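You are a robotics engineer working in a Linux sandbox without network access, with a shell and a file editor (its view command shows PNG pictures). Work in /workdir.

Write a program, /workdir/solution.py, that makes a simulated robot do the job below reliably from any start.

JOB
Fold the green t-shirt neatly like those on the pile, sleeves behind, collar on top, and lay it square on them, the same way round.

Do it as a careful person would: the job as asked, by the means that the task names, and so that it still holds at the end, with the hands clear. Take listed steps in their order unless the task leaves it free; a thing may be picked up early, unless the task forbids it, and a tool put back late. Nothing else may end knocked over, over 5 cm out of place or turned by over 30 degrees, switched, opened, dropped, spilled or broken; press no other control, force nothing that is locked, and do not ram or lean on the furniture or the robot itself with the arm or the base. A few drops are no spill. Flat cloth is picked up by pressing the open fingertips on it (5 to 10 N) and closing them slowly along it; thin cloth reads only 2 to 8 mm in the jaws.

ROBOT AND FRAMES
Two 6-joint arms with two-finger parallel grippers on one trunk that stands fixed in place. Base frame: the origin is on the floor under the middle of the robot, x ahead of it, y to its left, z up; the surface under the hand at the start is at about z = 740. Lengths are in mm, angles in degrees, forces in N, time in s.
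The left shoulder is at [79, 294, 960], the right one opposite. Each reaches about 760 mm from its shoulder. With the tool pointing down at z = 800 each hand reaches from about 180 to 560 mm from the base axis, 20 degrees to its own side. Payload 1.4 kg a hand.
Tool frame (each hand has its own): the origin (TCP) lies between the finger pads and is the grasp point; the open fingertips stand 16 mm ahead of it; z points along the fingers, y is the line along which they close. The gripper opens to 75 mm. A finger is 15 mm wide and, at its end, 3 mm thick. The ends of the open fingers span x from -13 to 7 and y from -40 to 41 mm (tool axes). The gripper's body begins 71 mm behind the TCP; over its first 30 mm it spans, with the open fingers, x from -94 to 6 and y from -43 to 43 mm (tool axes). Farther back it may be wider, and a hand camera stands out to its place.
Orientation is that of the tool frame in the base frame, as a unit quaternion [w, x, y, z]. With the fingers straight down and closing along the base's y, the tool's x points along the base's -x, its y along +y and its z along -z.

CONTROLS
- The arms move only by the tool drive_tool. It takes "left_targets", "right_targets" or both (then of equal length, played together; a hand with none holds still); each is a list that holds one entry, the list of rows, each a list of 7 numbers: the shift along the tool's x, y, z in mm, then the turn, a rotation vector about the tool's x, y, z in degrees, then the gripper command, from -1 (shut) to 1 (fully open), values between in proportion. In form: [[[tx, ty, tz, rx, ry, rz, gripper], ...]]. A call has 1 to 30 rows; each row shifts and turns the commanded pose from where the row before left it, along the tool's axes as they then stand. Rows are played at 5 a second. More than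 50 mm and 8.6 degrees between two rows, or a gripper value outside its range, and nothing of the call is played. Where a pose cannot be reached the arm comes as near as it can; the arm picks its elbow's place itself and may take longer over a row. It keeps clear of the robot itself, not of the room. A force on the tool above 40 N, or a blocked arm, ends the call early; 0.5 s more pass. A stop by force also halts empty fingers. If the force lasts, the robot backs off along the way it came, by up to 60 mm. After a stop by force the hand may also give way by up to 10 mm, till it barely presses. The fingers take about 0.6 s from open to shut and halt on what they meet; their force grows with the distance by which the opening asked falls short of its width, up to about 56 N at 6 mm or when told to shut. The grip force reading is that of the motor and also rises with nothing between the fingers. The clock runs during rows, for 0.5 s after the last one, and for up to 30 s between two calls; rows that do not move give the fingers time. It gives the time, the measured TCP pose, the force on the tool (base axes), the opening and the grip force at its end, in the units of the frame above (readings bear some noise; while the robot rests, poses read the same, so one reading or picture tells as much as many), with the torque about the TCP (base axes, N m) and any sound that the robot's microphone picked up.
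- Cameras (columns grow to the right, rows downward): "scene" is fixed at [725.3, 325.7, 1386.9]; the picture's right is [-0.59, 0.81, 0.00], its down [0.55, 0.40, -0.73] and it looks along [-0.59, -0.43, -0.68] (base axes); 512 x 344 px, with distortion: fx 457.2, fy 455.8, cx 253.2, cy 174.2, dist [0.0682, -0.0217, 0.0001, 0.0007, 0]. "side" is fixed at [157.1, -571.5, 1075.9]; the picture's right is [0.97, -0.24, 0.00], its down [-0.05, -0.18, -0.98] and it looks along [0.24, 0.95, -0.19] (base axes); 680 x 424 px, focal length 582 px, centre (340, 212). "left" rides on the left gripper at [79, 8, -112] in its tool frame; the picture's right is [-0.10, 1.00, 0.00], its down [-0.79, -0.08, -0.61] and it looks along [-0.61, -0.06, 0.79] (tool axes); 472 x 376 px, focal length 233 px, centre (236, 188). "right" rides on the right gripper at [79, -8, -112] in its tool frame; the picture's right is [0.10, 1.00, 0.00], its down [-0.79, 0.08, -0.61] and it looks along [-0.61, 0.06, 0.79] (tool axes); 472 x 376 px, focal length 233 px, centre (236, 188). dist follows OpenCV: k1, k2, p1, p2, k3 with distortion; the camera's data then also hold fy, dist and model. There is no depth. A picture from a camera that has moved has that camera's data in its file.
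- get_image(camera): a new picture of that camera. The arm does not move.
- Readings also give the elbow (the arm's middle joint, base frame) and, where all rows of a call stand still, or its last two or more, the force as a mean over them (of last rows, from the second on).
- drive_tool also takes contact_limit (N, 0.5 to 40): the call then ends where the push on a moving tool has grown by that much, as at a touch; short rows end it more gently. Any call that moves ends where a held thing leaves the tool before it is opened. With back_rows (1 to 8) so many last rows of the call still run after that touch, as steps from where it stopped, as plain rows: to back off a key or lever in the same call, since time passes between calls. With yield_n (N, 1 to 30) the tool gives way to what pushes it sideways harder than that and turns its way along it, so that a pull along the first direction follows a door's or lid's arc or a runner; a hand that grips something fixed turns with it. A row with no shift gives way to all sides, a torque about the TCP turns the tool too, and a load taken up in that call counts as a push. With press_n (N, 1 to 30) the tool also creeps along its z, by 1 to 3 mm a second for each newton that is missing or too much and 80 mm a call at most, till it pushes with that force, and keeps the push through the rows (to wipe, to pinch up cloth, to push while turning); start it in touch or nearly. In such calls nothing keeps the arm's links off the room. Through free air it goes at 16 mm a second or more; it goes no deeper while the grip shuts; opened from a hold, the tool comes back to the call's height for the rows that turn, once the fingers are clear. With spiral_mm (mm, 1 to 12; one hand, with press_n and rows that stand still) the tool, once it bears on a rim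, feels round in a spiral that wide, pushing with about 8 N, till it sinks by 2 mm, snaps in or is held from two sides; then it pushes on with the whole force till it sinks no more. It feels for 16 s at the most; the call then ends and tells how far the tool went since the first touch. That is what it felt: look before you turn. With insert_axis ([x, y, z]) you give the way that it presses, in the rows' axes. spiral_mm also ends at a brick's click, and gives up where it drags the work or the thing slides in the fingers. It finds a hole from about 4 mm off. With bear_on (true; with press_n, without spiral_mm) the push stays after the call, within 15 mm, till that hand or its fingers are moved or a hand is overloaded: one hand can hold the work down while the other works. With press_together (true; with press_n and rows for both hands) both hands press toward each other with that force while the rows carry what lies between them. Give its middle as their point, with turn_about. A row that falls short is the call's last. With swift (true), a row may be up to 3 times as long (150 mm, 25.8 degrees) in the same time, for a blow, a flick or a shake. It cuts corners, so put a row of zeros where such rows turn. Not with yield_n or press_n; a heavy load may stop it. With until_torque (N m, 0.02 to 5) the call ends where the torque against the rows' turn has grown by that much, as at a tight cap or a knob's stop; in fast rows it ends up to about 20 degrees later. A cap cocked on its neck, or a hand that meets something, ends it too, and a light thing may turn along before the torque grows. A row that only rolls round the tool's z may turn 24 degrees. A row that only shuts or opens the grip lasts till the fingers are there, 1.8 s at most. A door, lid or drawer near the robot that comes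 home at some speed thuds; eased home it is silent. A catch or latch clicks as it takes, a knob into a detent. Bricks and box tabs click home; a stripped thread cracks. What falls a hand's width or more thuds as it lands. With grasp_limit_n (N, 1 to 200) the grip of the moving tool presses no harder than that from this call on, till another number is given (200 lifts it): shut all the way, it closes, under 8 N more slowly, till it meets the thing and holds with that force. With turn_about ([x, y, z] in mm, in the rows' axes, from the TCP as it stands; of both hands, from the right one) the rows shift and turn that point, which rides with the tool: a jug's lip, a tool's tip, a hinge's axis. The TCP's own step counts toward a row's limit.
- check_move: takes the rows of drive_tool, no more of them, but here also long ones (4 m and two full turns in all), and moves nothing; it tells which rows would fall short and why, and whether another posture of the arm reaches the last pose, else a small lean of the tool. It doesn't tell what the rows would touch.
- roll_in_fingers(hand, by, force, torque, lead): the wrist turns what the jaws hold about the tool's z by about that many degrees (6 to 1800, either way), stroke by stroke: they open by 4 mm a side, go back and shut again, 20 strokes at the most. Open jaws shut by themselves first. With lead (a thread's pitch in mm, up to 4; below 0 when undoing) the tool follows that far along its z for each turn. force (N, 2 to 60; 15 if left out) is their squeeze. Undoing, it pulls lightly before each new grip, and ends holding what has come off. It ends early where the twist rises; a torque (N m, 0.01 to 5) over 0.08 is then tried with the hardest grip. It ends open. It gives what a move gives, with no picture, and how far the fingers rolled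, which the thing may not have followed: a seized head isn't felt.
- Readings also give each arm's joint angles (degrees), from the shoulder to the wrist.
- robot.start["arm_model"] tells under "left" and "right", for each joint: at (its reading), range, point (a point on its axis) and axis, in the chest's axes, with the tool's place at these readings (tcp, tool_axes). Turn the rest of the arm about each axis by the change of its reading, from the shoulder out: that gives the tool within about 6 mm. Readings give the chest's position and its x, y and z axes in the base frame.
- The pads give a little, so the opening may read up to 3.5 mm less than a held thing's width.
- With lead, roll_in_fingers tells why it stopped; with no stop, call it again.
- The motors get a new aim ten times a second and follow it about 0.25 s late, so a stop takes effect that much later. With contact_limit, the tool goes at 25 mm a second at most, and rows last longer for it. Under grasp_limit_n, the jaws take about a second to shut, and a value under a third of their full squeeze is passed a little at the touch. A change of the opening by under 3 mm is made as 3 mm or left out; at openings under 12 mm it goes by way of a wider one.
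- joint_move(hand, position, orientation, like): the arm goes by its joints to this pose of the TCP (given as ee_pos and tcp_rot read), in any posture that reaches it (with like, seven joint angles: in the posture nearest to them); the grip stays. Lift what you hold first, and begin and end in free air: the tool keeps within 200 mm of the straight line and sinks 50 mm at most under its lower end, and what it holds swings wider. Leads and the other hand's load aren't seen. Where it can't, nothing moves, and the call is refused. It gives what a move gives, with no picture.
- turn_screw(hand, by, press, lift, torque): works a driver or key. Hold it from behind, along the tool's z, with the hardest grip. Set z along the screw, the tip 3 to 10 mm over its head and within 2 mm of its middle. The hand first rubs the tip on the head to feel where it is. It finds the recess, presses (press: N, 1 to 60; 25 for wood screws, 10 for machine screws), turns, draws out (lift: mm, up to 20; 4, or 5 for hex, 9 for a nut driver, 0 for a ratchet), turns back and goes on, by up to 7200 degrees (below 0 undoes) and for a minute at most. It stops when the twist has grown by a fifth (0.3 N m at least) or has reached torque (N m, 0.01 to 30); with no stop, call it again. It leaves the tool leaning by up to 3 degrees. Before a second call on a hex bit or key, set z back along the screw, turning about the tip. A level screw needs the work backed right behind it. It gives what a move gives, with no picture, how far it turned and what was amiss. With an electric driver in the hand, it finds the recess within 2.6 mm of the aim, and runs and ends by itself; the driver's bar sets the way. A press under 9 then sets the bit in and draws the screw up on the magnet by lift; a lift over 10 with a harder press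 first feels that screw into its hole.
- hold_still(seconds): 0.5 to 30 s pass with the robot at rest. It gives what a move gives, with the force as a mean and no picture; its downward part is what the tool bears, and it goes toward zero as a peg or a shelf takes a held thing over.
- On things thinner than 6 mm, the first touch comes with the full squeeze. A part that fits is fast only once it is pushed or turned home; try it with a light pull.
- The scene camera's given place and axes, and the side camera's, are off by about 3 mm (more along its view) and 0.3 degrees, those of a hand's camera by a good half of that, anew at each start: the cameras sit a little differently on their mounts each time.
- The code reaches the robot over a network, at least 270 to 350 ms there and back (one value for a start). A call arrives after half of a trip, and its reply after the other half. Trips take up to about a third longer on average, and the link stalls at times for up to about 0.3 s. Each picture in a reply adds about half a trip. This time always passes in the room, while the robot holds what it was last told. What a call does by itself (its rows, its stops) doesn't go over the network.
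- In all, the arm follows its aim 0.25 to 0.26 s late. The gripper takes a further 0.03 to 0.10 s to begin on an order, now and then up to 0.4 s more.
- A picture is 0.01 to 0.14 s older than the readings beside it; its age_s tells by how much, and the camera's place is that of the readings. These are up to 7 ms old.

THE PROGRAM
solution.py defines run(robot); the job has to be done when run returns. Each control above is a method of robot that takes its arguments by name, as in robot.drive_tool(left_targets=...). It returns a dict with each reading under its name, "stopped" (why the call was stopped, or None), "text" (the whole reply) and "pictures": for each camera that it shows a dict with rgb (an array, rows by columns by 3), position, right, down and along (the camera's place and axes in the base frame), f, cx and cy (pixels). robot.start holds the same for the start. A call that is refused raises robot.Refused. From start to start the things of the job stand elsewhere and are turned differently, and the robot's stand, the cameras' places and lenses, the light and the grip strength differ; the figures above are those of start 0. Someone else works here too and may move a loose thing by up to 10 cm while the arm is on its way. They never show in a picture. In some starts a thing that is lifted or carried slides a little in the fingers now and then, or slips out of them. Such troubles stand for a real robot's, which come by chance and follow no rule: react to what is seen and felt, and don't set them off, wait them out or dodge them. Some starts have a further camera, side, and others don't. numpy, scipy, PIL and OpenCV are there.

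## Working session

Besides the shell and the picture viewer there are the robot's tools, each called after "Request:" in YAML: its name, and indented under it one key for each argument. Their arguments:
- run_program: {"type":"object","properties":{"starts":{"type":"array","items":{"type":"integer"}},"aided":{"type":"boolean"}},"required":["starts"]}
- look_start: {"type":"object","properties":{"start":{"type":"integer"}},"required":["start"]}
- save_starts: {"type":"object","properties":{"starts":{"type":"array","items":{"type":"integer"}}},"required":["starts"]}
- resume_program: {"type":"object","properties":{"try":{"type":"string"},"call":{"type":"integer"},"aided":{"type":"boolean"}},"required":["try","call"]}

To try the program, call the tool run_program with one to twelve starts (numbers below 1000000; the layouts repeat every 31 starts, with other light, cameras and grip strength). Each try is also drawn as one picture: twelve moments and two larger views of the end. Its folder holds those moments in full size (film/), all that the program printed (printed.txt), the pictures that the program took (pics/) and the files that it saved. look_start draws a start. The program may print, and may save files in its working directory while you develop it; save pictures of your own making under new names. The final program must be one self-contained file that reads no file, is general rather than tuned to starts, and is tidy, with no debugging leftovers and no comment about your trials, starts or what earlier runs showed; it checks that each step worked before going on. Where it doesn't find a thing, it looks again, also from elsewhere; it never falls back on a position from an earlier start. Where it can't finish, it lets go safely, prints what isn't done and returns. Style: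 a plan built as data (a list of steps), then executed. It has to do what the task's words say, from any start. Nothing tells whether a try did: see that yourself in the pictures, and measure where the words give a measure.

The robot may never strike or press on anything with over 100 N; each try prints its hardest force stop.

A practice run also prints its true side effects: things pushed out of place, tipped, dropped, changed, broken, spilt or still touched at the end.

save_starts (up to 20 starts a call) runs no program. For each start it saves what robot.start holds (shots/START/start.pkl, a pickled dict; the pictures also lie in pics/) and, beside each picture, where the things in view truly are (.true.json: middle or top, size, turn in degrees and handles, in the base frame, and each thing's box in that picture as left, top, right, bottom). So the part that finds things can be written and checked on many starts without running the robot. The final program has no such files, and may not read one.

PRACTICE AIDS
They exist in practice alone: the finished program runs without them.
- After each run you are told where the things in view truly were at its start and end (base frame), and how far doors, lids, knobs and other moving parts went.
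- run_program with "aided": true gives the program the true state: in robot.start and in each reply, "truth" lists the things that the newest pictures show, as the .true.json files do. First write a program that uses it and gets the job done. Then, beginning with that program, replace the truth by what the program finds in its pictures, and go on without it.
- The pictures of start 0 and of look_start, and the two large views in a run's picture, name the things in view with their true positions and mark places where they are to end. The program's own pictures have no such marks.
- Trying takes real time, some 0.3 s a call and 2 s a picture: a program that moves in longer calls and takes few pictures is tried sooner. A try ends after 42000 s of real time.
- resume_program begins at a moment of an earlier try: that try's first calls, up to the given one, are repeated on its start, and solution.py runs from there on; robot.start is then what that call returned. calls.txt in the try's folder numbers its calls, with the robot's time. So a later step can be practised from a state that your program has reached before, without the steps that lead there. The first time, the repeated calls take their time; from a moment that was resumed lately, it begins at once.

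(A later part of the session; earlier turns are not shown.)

```bash
cd /workdir && wc -l src/*.py tools/* && ls runs | tail -30
```

```text
   134 src/a_kin.py
   246 src/c_eyes.py
   176 src/d_arms.py
   125 src/dev.py
   200 src/e_cloth.py
   111 src/f_hands.py
    85 src/g_routes.py
   292 src/h_job.py
    52 src/i_plan.py
     5 tools/build.sh
   106 tools/cal0.py
    21 tools/cal1.py
    15 tools/cal2.py
    15 tools/cal3.py
    18 tools/cal4.py
    40 tools/cal5.py
    23 tools/cal6.py
     9 tools/cal7.py
    19 tools/cover.py
    63 tools/dry.py
    20 tools/kin0.py
    19 tools/layouts.py
     8 tools/lib.py
    16 tools/looks.py
    16 tools/mont.py
    11 tools/paint.py
    22 tools/pics.py
     5 tools/sub.py
    11 tools/t1.py
    21 tools/t2.py
    10 tools/tops.py
     8 tools/tv.py
    21 tools/zoom.py
  1943 total
022_start0
023_start0
024_start0
025_start0
026_start0
027_start0
028_start310
028_start311
028_start312
028_start313
028_start314
028_start315
028_start316
028_start317
028_start318
028_start319
028_start320
028_start321
029_start322
029_start323
029_start341
029_start349
030_start322
030_start349
030_start386
030_start387
030_start388
030_start389
030_start391
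030_start392
```

```bash
cd /workdir && cat src/a_kin.py src/c_eyes.py src/d_arms.py
```

```text
import copy

import cv2
import numpy as np
from scipy import ndimage as ndi
from scipy.spatial.transform import Rotation as Rot

# ---------------------------------------------------------------- the robot's geometry

HANDS = ("left", "right")
SIGN = {"left": 1.0, "right": -1.0}
LOW = np.array([-148., -88., 2., -88., 2., -118.])
HIGH = np.array([173., 118., 175., 88., 178., 118.])
WRIST_TO_TCP = np.array([44., 0., 166.3])
TIP = 16.                        # the fingertips stand this far ahead of the TCP
TABLE_Z = 740.
STAND = (170., 800., 430.)       # the robot's own stand: front, underside, half width
UP = np.array([0., 0., 1.])


class Trouble(Exception):
    """A step has gone wrong; the text says how."""


class Again(Trouble):
    """Nothing is spoilt, but the step has to start over from a new look."""


def unit(v):
    v = np.asarray(v, float)
    return v / max(np.linalg.norm(v), 1e-9)


def excess(value):
    return np.clip(value, 0, None)


def heading(v):
    return float(np.degrees(np.arctan2(v[1], v[0])))


def compass(deg):
    return np.array([np.cos(np.radians(deg)), np.sin(np.radians(deg))])


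def spin(deg):
    c, s = compass(deg)
    return np.array([[c, -s], [s, c]])


def wrap(deg, period=360.):
    return (deg + period / 2) % period - period / 2


def quat(q):
    return Rot.from_quat([q[1], q[2], q[3], q[0]]).as_matrix()


def turn(axis, deg):
    x, y, z = unit(axis)
    K = np.array([[0, -z, y], [z, 0, -x], [-y, x, 0]])
    a = np.radians(deg)
    return np.eye(3) + np.sin(a) * K + (1 - np.cos(a)) * K @ K


def rotvec(R):
    return Rot.from_matrix(R).as_rotvec(degrees=True)


def tool(yaw=0., lean=0., toward=None):
    """Fingers down, turned by yaw about the vertical, then with the tips leant toward a heading."""
    c, s = compass(yaw if toward is None else toward)
    return turn([s, -c, 0], lean) @ turn(UP, yaw) @ np.diag([-1., 1., -1.])


def shoulder(hand):
    return np.array([60., 300. * SIGN[hand], 960.])


def fk(hand, q):
    s = SIGN[hand]
    a2, a3, a4 = np.radians(np.cumsum(q[1:4]))
    r = 20 + 264 * np.sin(a2) + 245 * np.sin(a3) - 60 * np.cos(a3) + 74 * np.sin(a4)
    h = 264 * np.cos(a2) + 245 * np.cos(a3) + 60 * np.sin(a3) + 74 * np.cos(a4)
    Z = turn(UP, -s * q[0])
    R = Z @ turn([0, 1, 0], np.degrees(a4)) @ turn([1, 0, 0], -s * (q[4] - 90)) @ turn(UP, -s * q[5])
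    return shoulder(hand) + Z @ [r, 0, h] + R @ WRIST_TO_TCP, R


def ik(hand, p, R):
    """The joint angles for a TCP pose (or many sets of axes), and the mm of stretch that the arm has to spare."""
    s = SIGN[hand]
    w = np.asarray(p, float) - R @ WRIST_TO_TCP - shoulder(hand)
    az = np.arctan2(w[..., 1], w[..., 0])
    c, n = np.cos(az)[..., None], np.sin(az)[..., None]
    rad, lat, up = c * R[..., 0, :] + n * R[..., 1, :], c * R[..., 1, :] - n * R[..., 0, :], R[..., 2, :]
    a4 = (np.arctan2(rad[..., 2], up[..., 2]) + np.pi / 2) % (2 * np.pi) - np.pi / 2
    x0 = np.cos(a4)[..., None] * rad - np.sin(a4)[..., None] * up
    q5 = np.pi / 2 + s * np.arcsin(np.clip(lat[..., 2], -1, 1))
    q6 = -s * np.arctan2(-x0[..., 1], x0[..., 0])
    r, h = np.hypot(w[..., 0], w[..., 1]) - 20 - 74 * np.sin(a4), w[..., 2] - 74 * np.cos(a4)
    d, l1, l2 = np.hypot(r, h), 264., np.hypot(245., 60.)
    e = np.arccos(np.clip((d * d - l1 * l1 - l2 * l2) / (2 * l1 * l2), -1, 1))
    q2 = np.arctan2(r, h) - np.arctan2(l2 * np.sin(e), l1 + l2 * np.cos(e))
    q3 = e + np.arctan2(60., 245.)
    return np.degrees(np.stack([-s * az, q2, q3, a4 - q2 - q3, q5, q6], -1)), l1 + l2 - d


def sag(hand, q):
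    """What gravity adds to the joint readings: the shoulder gives, and the wrist's play is taken up."""
    a2, a3, a4 = np.radians(np.cumsum(q[1:4]))
    out = (264 * np.sin(a2) * 2.7 + (245 * np.sin(a3) - 60 * np.cos(a3)) * 2.1) / 1000
    side = -np.sin(np.radians(q[4] - 90)) * np.cos(a4)
    return np.array([0, .42 * out, 0, .25 * np.tanh(6 * np.sin(a4)), -.33 * np.tanh(5 * side), 0])


def skeleton(hand, p, R):
    """Points along the arm, from the shoulder to the TCP."""
    q = ik(hand, p, R)[0]
    a2, a3, a4 = np.radians(np.cumsum(q[1:4]))
    links = np.array([(20, 0, 0), (264 * np.sin(a2), 0, 264 * np.cos(a2)), (-60 * np.cos(a3), 0, 60 * np.sin(a3)),
                      (245 * np.sin(a3), 0, 245 * np.cos(a3)), (74 * np.sin(a4), 0, 74 * np.cos(a4))])
    joints = shoulder(hand) + np.cumsum(links, 0) @ turn(UP, -SIGN[hand] * q[0]).T
    joints = np.vstack([joints, p + R @ [-44, 0, -80], p])
    return np.linspace(joints[:-1], joints[1:], 6).reshape(-1, 3)


def apart(left, right):
    """How near the two arms come to each other in these poses."""
    return float(np.linalg.norm(skeleton("left", *left)[:, None] - skeleton("right", *right), axis=-1).min())


def reach(hand, xy):
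    return float(np.linalg.norm(np.asarray(xy, float)[:2] - shoulder(hand)[:2]))


# ---------------------------------------------------------------- pictures

# Outline of the open left gripper in its own camera, as slopes of the rays; the right one is its mirror image.
OWN_FINGERS = (np.array([(172, 160), (178, 178), (177, 300), (238, 298), (240, 270), (308, 265), (297, 150),
                         (322, 175), (395, 225), (432, 275), (385, 340), (385, 400), (115, 400), (115, 335),
                         (66, 275), (110, 230), (152, 192)]) - [236., 188.]) / 233.4


class View:
    """One picture, with its camera's data and its colours measured against the table's wood."""

    def __init__(self, name, pic, wood):
        self.name, self.rgb = name, np.asarray(pic["rgb"])[..., :3]
        self.f = np.array([pic["f"], pic.get("fy", pic["f"])], float)
        self.centre = np.array([pic["cx"], pic["cy"]], float) - .5
        self.dist = np.asarray(pic.get("dist", np.zeros(5)), float)
        u, _, vt = np.linalg.svd(np.array([pic["right"], pic["down"], pic["along"]], float).T)
        self.told = self.pose = (np.array(pic["position"], float), u @ vt)
        a, b, light = self.chroma()
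        woody = (a > .1) & (b < -.2) & (light > 50)
        if name not in wood and woody.sum() > 3000:
            wood[name] = (float(np.median(a[woody])), float(np.median(b[woody])))
        self.wood = wood.get(name, (.25, -.35))

    def chroma(self):
        im = cv2.GaussianBlur(self.rgb.astype(np.float32), (0, 0), .7) + 4
        return np.log(im[..., 0] / im[..., 1]), np.log(im[..., 2] / im[..., 1]), im[..., 1]

    def unblocked(self):
        m = np.zeros(self.rgb.shape[:2], np.uint8)
        if self.name in HANDS:
            cv2.fillPoly(m, [np.int32(OWN_FINGERS * [SIGN[self.name], 1] * self.f + self.centre)], 1)
            m = cv2.dilate(m, np.ones((15, 15), np.uint8))
        return m == 0

    def classes(self):
        """Masks of wood, green cloth and yellow print."""
        a, b, light = self.chroma()
        a, b, free = a - self.wood[0], b - self.wood[1], self.unblocked()
        yellow = (b < -.22) & (a > -.22) & (light > 40) & free
        wood = (a > -.17) & (b - .7 * a < .2) & (light > 20) & ~yellow & free
        green = (a <= -.17) & (b + 1.1 * a < -.1) & (b < .24) & (light > 14) & ~yellow & free
        return wood, green, yellow

    def rays(self, uv):
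        """Unit rays in the camera's frame."""
        if len(uv) == 0:
            return np.zeros((0, 3))
        K = np.array([[self.f[0], 0, self.centre[0]], [0, self.f[1], self.centre[1]], [0, 0, 1]])
        xy = cv2.undistortPoints(np.asarray(uv, float).reshape(-1, 1, 2), K, self.dist)[:, 0]
        d = np.c_[xy, np.ones(len(xy))]
        return d / np.linalg.norm(d, axis=1, keepdims=True)

    def project(self, points):
        d = (points - self.pose[0].astype(points.dtype)) @ self.pose[1].astype(points.dtype)
        z = np.maximum(d[..., 2], 1)
        x, y = d[..., 0] / z, d[..., 1] / z
        r = np.minimum(x * x + y * y, 1.5)
        k1, k2, p1, p2, k3 = map(float, self.dist)
        x, y = x * k + 2 * p1 * x * y + p2 * (r + 2 * x * x), y * k + p1 * (r + 2 * y * y) + 2 * p2 * x * y
        uv = np.stack([x * float(self.f[0]) + float(self.centre[0]), y * float(self.f[1]) + float(self.centre[1])], -1)
        uv[(d[..., 2] < 20) | (r >= 1.5) & bool(self.dist.any())] = -99
        return uv

    def table_edges(self):
        """Rays to points on the rim of the wood, and to points one pixel outside them."""
        wood, green, yellow = self.classes()
        wood = cv2.morphologyEx(np.uint8(wood), cv2.MORPH_OPEN, np.ones((5, 5), np.uint8))
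        n, label, stats, _ = cv2.connectedComponentsWithStats(wood)
        wood = np.isin(label, [i for i in range(1, n) if stats[i, 4] > 1500])
        green = cv2.morphologyEx(np.uint8(green), cv2.MORPH_OPEN, np.ones((4, 4), np.uint8))
        bad = cv2.dilate(green | np.uint8(~self.unblocked()), np.ones((9, 9), np.uint8)) > 0
        bad[:5] = bad[-5:] = bad[:, :5] = bad[:, -5:] = True
        P, N = [np.zeros((0, 2))], [np.zeros((0, 2))]
        for c in cv2.findContours(np.uint8(wood), cv2.RETR_EXTERNAL, cv2.CHAIN_APPROX_NONE)[0]:
            c = c[:, 0]
            ahead, behind = np.roll(c, -6, 0), np.roll(c, 6, 0)
            span = np.linalg.norm(ahead - behind, axis=1)
            k = (np.linalg.norm(ahead + behind - 2 * c, axis=1) < 2.5) & (span > 8) & ~bad[c[:, 1], c[:, 0]]
            k &= np.arange(len(c)) % 6 == 0
            P.append(c[k])
            N.append((ahead - behind)[k][:, ::-1] * [-1, 1] / span[k, None])
        P, N, steps = np.vstack(P), np.vstack(N), np.arange(-4, 4.01, .25)
        im = cv2.GaussianBlur(self.rgb.astype(np.float32), (0, 0), .7)
        warm = im[..., 0] - im[..., 2] * np.exp(self.wood[0] - self.wood[1] - .46)
        across = P[:, None] + N[:, None] * steps[:, None]
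        profile = sum(ndi.map_coordinates(warm, (across + N[:, None, ::-1] * [j, -j]).T[::-1], order=1).T
                      for j in (-2, 0, 2))
        fall = np.clip(-np.gradient(profile, axis=1), 0, None)
        fall = np.clip(fall - .5 * fall.max(1, keepdims=True, initial=0), 0, None) + 1e-9
        P = P + N * ((fall * steps).sum(1) / fall.sum(1))[:, None]
        return self.rays(P), self.rays(P + N)


class Rig:
    """The hidden errors of arms and cameras, found by fitting the table's four edges in many pictures."""

    # near, far, right and left edge and turn of the table; per arm six joints and the camera's mount; scene camera
    PRIOR = np.r_[np.zeros(5), np.tile([0, -.1, 0, 0, 0, 0, 0, 0, 0, 0, 0, 0], 2), np.zeros(6)]
    SPREAD = np.r_[99, 99, 99, 99, .3, np.tile([.25, .5, .6, 2, 2, 4, 1, 1, 1, .12, .12, .12], 2), 2, 2, 2, .2, .2, .2]

    def __init__(self, start):
        self.x, self.wood, self.mount = self.PRIOR.copy(), {}, {}
        for h in HANDS:
            c, A = View(h, start["pictures"][h], self.wood).told
            R = quat(start[h + "_tcp_rot"])
            self.mount[h] = (R.T @ (c - start[h + "_ee_pos"]), R.T @ A)

    @property
    def table(self):
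        return self.x[:4]

    def offsets(self, hand):
        return self.x[5:11] if hand == "left" else self.x[17:23]

    def true_joints(self, hand, q):
        return q + self.offsets(hand) + sag(hand, q)

    def read_joints(self, hand, q):
        q = q - self.offsets(hand)
        return q - sag(hand, q)

    def view(self, name, pic):
        v = View(name, pic, self.wood)
        if name in HANDS:
            R = v.told[1] @ self.mount[name][1].T
            q = ik(name, v.told[0] - R @ self.mount[name][0], R)[0]
            v.joints = q + sag(name, q)
        v.own = {"left": np.r_[5:17], "right": np.r_[17:29]}.get(name, np.r_[29:35])
        v.pose = self.camera(v, self.x[v.own])
        return v

    def camera(self, v, z):
        if v.name not in HANDS:
            return v.told[0] + z[:3], turn(z[3:], np.linalg.norm(z[3:])) @ v.told[1]
        p, R = fk(v.name, v.joints + z[:6])
        place, axes = self.mount[v.name]
        return p + R @ (place + z[6:9]), R @ turn(z[9:], np.linalg.norm(z[9:])) @ axes

    @staticmethod
    def outside(pose, rays, table):
        """By what angle each ray passes outside each of the table's four edges."""
        Z = turn(UP, table[4])
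        at = np.array([[table[0] - 500, 0, 0], [table[1] - 500, 0, 0], [0, table[2], 0], [0, table[3], 0]]) @ Z.T
        along = np.array([Z[:, 1], -Z[:, 1], -Z[:, 0], Z[:, 0]])
        n = np.cross(along, at + [500, 0, TABLE_Z] - pose[0])
        return rays @ pose[1].T @ (n / np.linalg.norm(n, axis=1, keepdims=True)).T

    @staticmethod
    def on_table(pose, rays):
        d = rays @ pose[1].T
        return pose[0][:2] + d[:, :2] * ((TABLE_Z - pose[0][2]) / np.minimum(d[:, 2], -1e-3))[:, None]

    def fit(self, views):
        """Returns the share of rim points that the fit explains."""
        seen = [(v, *v.table_edges()) for v in views]
        seen = [s for s in seen if len(s[1]) > 5]
        if len(seen) < 6:
            return 0.
        at = np.vstack([self.on_table(v.told, d) for v, d, _ in seen])
        out = np.vstack([self.on_table(v.told, e) for v, _, e in seen]) - at
        out /= np.linalg.norm(out, axis=1, keepdims=True) + 1e-9
        x = self.PRIOR.copy()
        for k, (axis, sign) in enumerate(((0, -1), (0, 1), (1, -1), (1, 1))):
            beyond = ((at - [500, 0])[:, axis] * sign > 200) & (np.abs(at).max(1) < 1200)
            side = at[(out[:, axis] * sign > .8) & beyond, axis]
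            if len(side) < 10:
                return 0.
            x[k] = side[np.argmax((np.abs(side[:, None] - side) < 30).sum(1))]
        prior = x.copy()
        for scale in (30, 20, 15, 10, 7, 5, 3, 2, 1.5, 1, 1, .7, .7, .7):
            H, g, misses = np.diag(self.SPREAD ** -2.), (x - prior) / self.SPREAD ** 2, []
            for v, d, e in seen:
                used = np.r_[0:5, v.own]
                z = x[used]
                pose = self.camera(v, z[5:])
                r = v.f[0] * self.outside(pose, d, z)
                facing = v.f[0] * self.outside(pose, e, z) - r
                miss = np.abs(r) + 1e3 * (facing < .5 * np.abs(facing).max())
                spot = self.on_table(pose, d)
                passing = spot + (pose[0][:2] - spot) * (STAND[1] - TABLE_Z) / (pose[0][2] - TABLE_Z)
                hidden = (passing[:, 0] < STAND[0] + 8) & (np.abs(passing[:, 1]) < STAND[2] + 20)
                rows, edge = np.arange(len(d)), miss.argmin(1)
                miss, r = miss[rows, edge], r[rows, edge]
                w = (1 + (miss / scale) ** 2) ** -2 / max(scale, 1) ** 2 * np.where(hidden, .01, 1)
                J = np.array([v.f[0] * self.outside(self.camera(v, z[5:] + dz[5:]), d, z + dz)[rows, edge] - r
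                              for dz in np.eye(len(z)) * 1e-3]).T * 1e3
                H[np.ix_(used, used)] += J.T @ (J * w[:, None])
                g[used] += J.T @ (w * r)
                misses.append(miss[~hidden])
            x -= np.linalg.solve(H, g)
        self.x = x
        for v in views:
            v.pose = self.camera(v, x[v.own])
        return float(np.mean(np.concatenate(misses) < 1.))


class TopView:
    """Several pictures laid together on a level plane; rows run toward the robot, columns to its right."""

    CELL, X0, Y0, SHAPE = 2., 960., 760., (430, 830)

    def __init__(self, views, table, z=TABLE_Z + 3):
        rows, cols = np.indices(self.SHAPE, dtype=np.float32)
        grid = np.stack([self.X0 - self.CELL * rows, self.Y0 - self.CELL * cols, np.full_like(rows, z)], -1)
        X, Y = grid[..., 0], grid[..., 1]
        self.table = (X > table[0] - 10) & (X < table[1]) & (Y > table[2] - 30) & (Y < table[3] + 10)
        votes = np.zeros(self.SHAPE + (3,), np.float32)
        for v in views:
            inner = cv2.distanceTransform(np.pad(np.uint8(v.unblocked()), 1), cv2.DIST_L2, 3)[1:-1, 1:-1]
            layers = np.dstack([*v.classes(), np.minimum(inner / 10, 1)]).astype(np.float32)
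            layers = cv2.remap(layers, v.project(grid), None, cv2.INTER_LINEAR)
            ray = grid - np.float32(v.pose[0])
            far = np.linalg.norm(ray, axis=-1)
            weight = layers[..., 3] * (np.abs(ray[..., 2]) / far) ** 6 * (2.2 * v.f[0] / far) ** 2
            votes += np.float32(weight[..., None] * layers[..., :3])
        wood, cloth = votes[..., 0], votes[..., 1] + votes[..., 2]
        self.seen = wood + cloth > .02
        mask = np.uint8((cloth > 1.3 * wood) & (cloth > .01) & self.table)
        mask = cv2.morphologyEx(mask, cv2.MORPH_CLOSE, disc(3))
        self.cloth = cv2.morphologyEx(np.uint8(ndi.binary_fill_holes(mask)), cv2.MORPH_OPEN, disc(2)) > 0
        self.print = (votes[..., 2] > .4 * (wood + cloth)) & ndi.binary_erosion(self.cloth, iterations=3)

    def covers(self, eye, height):
        """What the cloth may hide if it stands this high, seen by an eye at a place and a height over the plane."""
        maps = [cv2.getRotationMatrix2D(tuple(self.cell(eye[:2])), 0, eye[2] / max(eye[2] - dz, 30))
                for dz in np.linspace(0, height, 5)]
        return np.any([cv2.warpAffine(np.uint8(self.cloth), M, self.SHAPE[::-1]) for M in maps], axis=0)

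    @classmethod
    def cell(cls, xy):
        """Column and row of points."""
        xy = np.asarray(xy, float)
        return np.stack([cls.Y0 - xy[..., 1], cls.X0 - xy[..., 0]], -1) / cls.CELL

    @classmethod
    def place(cls, cells):
        cells = np.asarray(cells, float)
        return np.stack([cls.X0 - cls.CELL * cells[..., 1], cls.Y0 - cls.CELL * cells[..., 0]], -1)


def disc(radius):
    return cv2.getStructuringElement(cv2.MORPH_ELLIPSE, (2 * radius + 1, 2 * radius + 1))


# ---------------------------------------------------------------- moving

# Outer points of the gripper's body and camera (tool axes), and the leans that a carrying hand may take.
BODY = np.array([(100, 0, -112), (85, 0, -90), (-94, 50, -71), (-94, -50, -71), (6, 50, -71), (6, -50, -71),
                 (-44, 70, -110), (-44, -70, -110), (-90, 0, -200), (0, 0, -240)], float)
LEANS = np.array([(a, b, 0) for a in np.arange(-96, 97, 8.) for b in np.arange(-96, 97, 8.) if np.hypot(a, b) < 97])
LEANING = Rot.from_rotvec(LEANS, degrees=True).as_matrix()
GIVES = np.array([0, 12, -12, 25, -25, 45, -45, 80, -80])       # by which its yaw may give way
ARMS_APART = 156.           # the least distance between the two arms' middle lines


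def slack(hand, p, R):
    """How comfortably the arm takes this pose, clear of table and stand; below zero it cannot."""
    q, spare = ik(hand, p, R)
    wrist = np.asarray(p, float) - R @ WRIST_TO_TCP - shoulder(hand)
    body = np.asarray(p, float)[..., None, :] + BODY @ np.swapaxes(R, -1, -2)
    over_stand = np.maximum(body[..., 0] - STAND[0], body[..., 2] - STAND[1] - 55)
    room = np.minimum(body[..., 2] - TABLE_Z, over_stand).min(-1) - 10
    return np.min([spare / 2, (q - LOW).min(-1), (HIGH - q).min(-1), 110 - np.abs(q[..., 0]), room / 2,
                   np.hypot(wrist[..., 0], wrist[..., 1]) / 4 - 20], axis=0)


def steer(hand, R, points, yaws, others=None, slant=0.):
    """Tool axes along a path, as upright and as steady as reach allows. Where the other hand carries too,
    the cloth's line between them keeps the direction in the fingers that it had when pinched at this slant."""
    last, cost, trail = R[None], np.zeros(1), []
    for k, (p, yaw) in enumerate(zip(points, yaws)):
        tools = np.concatenate([LEANING @ tool(yaw + give) for give in GIVES])
        own = (np.add.outer(.8 * np.abs(GIVES), np.linalg.norm(LEANS, axis=1) / 3).ravel()
               + 4 * excess(6 - slack(hand, p, tools)) ** 2)
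        if others is not None:
            line, span = unit(others[k] - p), np.linalg.norm(others[k] - p)
            askew = np.degrees(np.arccos(np.clip(tools @ (line @ tool(yaw, slant)) @ line, -1, 1)))
            own += askew * 150 / span + 3 * excess(tools @ [-44, 0, -80] @ line - (span - ARMS_APART) / 2)
        best = np.argsort(own)[:700]
        tools = tools[best]
        swing = np.degrees(np.arccos(np.clip((tools.reshape(-1, 9) @ last.reshape(-1, 9).T - 1) / 2, -1, 1)))
        total = cost + swing ** 2 / 8
        trail.append((tools, total.argmin(1)))
        last, cost = tools, total.min(1) + own[best]
    k, axes = int(cost.argmin()), []
    for tools, before in trail[::-1]:
        axes.append(tools[k])
        k = before[k]
    return axes[::-1]


def yaw_of(R):
    """The tool's turn about the vertical, its lean taken out."""
    upright = turn(np.cross(R[:, 2], -UP), np.degrees(np.arccos(np.clip(-R[2, 2], -1, 1)))) @ R
    return heading(-upright[:, 0])


def blend(a, b, share):
    """The pose part of the way from a to b."""
    r = rotvec(a[1].T @ b[1])
    return a[0] + share * (b[0] - a[0]), a[1] @ turn(r, share * np.linalg.norm(r))


class Arms:
    """Drives both arms in true base coordinates, through the rig's calibration."""

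    def __init__(self, robot, rig):
        self.robot, self.rig, self.reply = robot, rig, robot.start
        self.sent = {h: self.read(h) for h in HANDS}
        self.grip = {h: 1. for h in HANDS}
        self.slant = {h: 0. for h in HANDS}

    def read(self, hand):
        return np.array(self.reply[hand + "_ee_pos"], float), quat(self.reply[hand + "_tcp_rot"])

    def true(self, hand, pose):
        return fk(hand, self.rig.true_joints(hand, ik(hand, *pose)[0]))

    def at(self, hand):
        return self.true(hand, self.read(hand))

    def aim(self, hand):
        return self.true(hand, self.sent[hand])

    def gap(self, hand):
        return float(self.reply[hand + "_finger_gap"])

    def force(self, hand):
        return np.array(self.reply[hand + "_ft_force"], float)

    def command(self, hand, p, R):
        q = self.rig.read_joints(hand, ik(hand, p, R)[0])
        return fk(hand, np.clip(q, LOW + [1, 1, 16, 1, 1, 1], HIGH - 1))

    def play(self, paths, **options):
        """paths: for each hand a list of (commanded place, axes, grip), one a row. False if it ended early."""
        count = max(len(path) for path in paths.values())
        for first in range(0, count, 30):
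            rows = {}
            for h, path in paths.items():
                rows[h + "_targets"] = [[]]
                for p, R, g in (path + [path[-1]] * (count - len(path)))[first:first + 30]:
                    p0, R0 = self.sent[h]
                    rows[h + "_targets"][0].append([float(v) for v in (*R0.T @ (p - p0), *rotvec(R0.T @ R), g)])
                    self.sent[h], self.grip[h] = (p, R), g
            self.reply = self.robot.drive_tool(**rows, **options)
            if self.reply["stopped"] or "out of reach" in self.reply["text"]:
                self.sent.update({h: self.read(h) for h in paths})
                return False
        return True

    @staticmethod
    def cut(starts, between, step, angle):
        """Cuts a move into as few rows as keep every hand within a row's limits."""
        def size(a, b):
            return max(max(np.linalg.norm(b[h][0] - a[h][0]) / step,
                           np.linalg.norm(rotvec(a[h][1].T @ b[h][1])) / angle) for h in starts)

        shares = np.linspace(0, 1, 9)
        fine = [starts] + [{h: between(h, t) for h in starts} for t in shares[1:]]
        length = np.cumsum([0] + [size(a, b) + 1e-6 for a, b in zip(fine, fine[1:])])
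        rows, last = [], starts
        for t in np.interp(np.linspace(0, length[-1], int(1.02 * length[-1]) + 2)[1:], length, shares):
            row = {h: between(h, t) for h in starts}
            parts = int(size(last, row) / 1.03) + 1
            rows += [{h: (*blend(last[h], row[h], (i + 1) / parts), row[h][2]) for h in starts} for i in range(parts)]
            last = row
        return {h: [row[h] for row in rows] for h in starts}

    def route(self, ways, step):
        """ways: for each hand equally many waypoints (true place, axes, grip or None)."""
        paths = {h: [] for h in ways}
        last = {h: (*self.aim(h), self.grip[h]) for h in ways}
        for k in range(len(next(iter(ways.values())))):
            goal = {h: (np.asarray(w[k][0], float), w[k][1], last[h][2] if w[k][2] is None else w[k][2])
                    for h, w in ways.items()}

            def between(h, t):
                return (*self.command(h, *blend(last[h], goal[h], t)), goal[h][2])

            starts = {h: paths[h][-1] if paths[h] else self.sent[h] for h in ways}
            for h, rows in self.cut(starts, between, step, 8.2).items():
                paths[h] += rows
            last = goal
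        return paths

    def move(self, ways, step=45.):
        return self.play(self.route(ways, step))

    def carry(self, tracks, step=45., grip=None):
        """tracks: for each hand equally many places (x, y, z), each with a new yaw as a fourth number if it turns."""
        marks = {}
        for h, track in tracks.items():
            p, R = self.aim(h)
            out = heading(p - shoulder(h))
            marks[h] = [np.r_[p, out + wrap(yaw_of(R) - out)]]
            for w in track:
                marks[h].append(np.r_[w, marks[h][-1][3]][:4])
        legs = np.max([np.linalg.norm(np.diff(m, axis=0) * [1, 1, 1, step / 8], axis=1) for m in marks.values()], 0)
        counts = np.ceil(legs / (2 * step) + 1e-6).astype(int)
        fine = {h: np.vstack([np.linspace(a, b, n + 1)[1:] for a, b, n in zip(m, m[1:], counts)])
                for h, m in marks.items()}
        ways = {}
        for h, f in fine.items():
            others = next((g[:, :3] for k, g in fine.items() if k != h), None)
            axes = steer(h, self.aim(h)[1], f[:, :3], f[:, 3], others, self.slant[h])
            ways[h] = [(w[:3], R, grip) for w, R in zip(f, axes)]
        return self.move(ways, step * 1.05)

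    def posture(self, goals, grip=1.):
        """Goes by the joints to the given readings."""
        now = {h: ik(h, *self.sent[h])[0] for h in goals}
        rows = self.cut({h: self.sent[h] for h in goals},
                        lambda h, t: (*fk(h, now[h] + t * (np.array(goals[h]) - now[h])), grip), 80., 18.)
        return self.play(rows, swift=True)

    def look(self, camera):
        return self.rig.view(camera, self.robot.get_image(camera=camera)["pictures"][camera])
```

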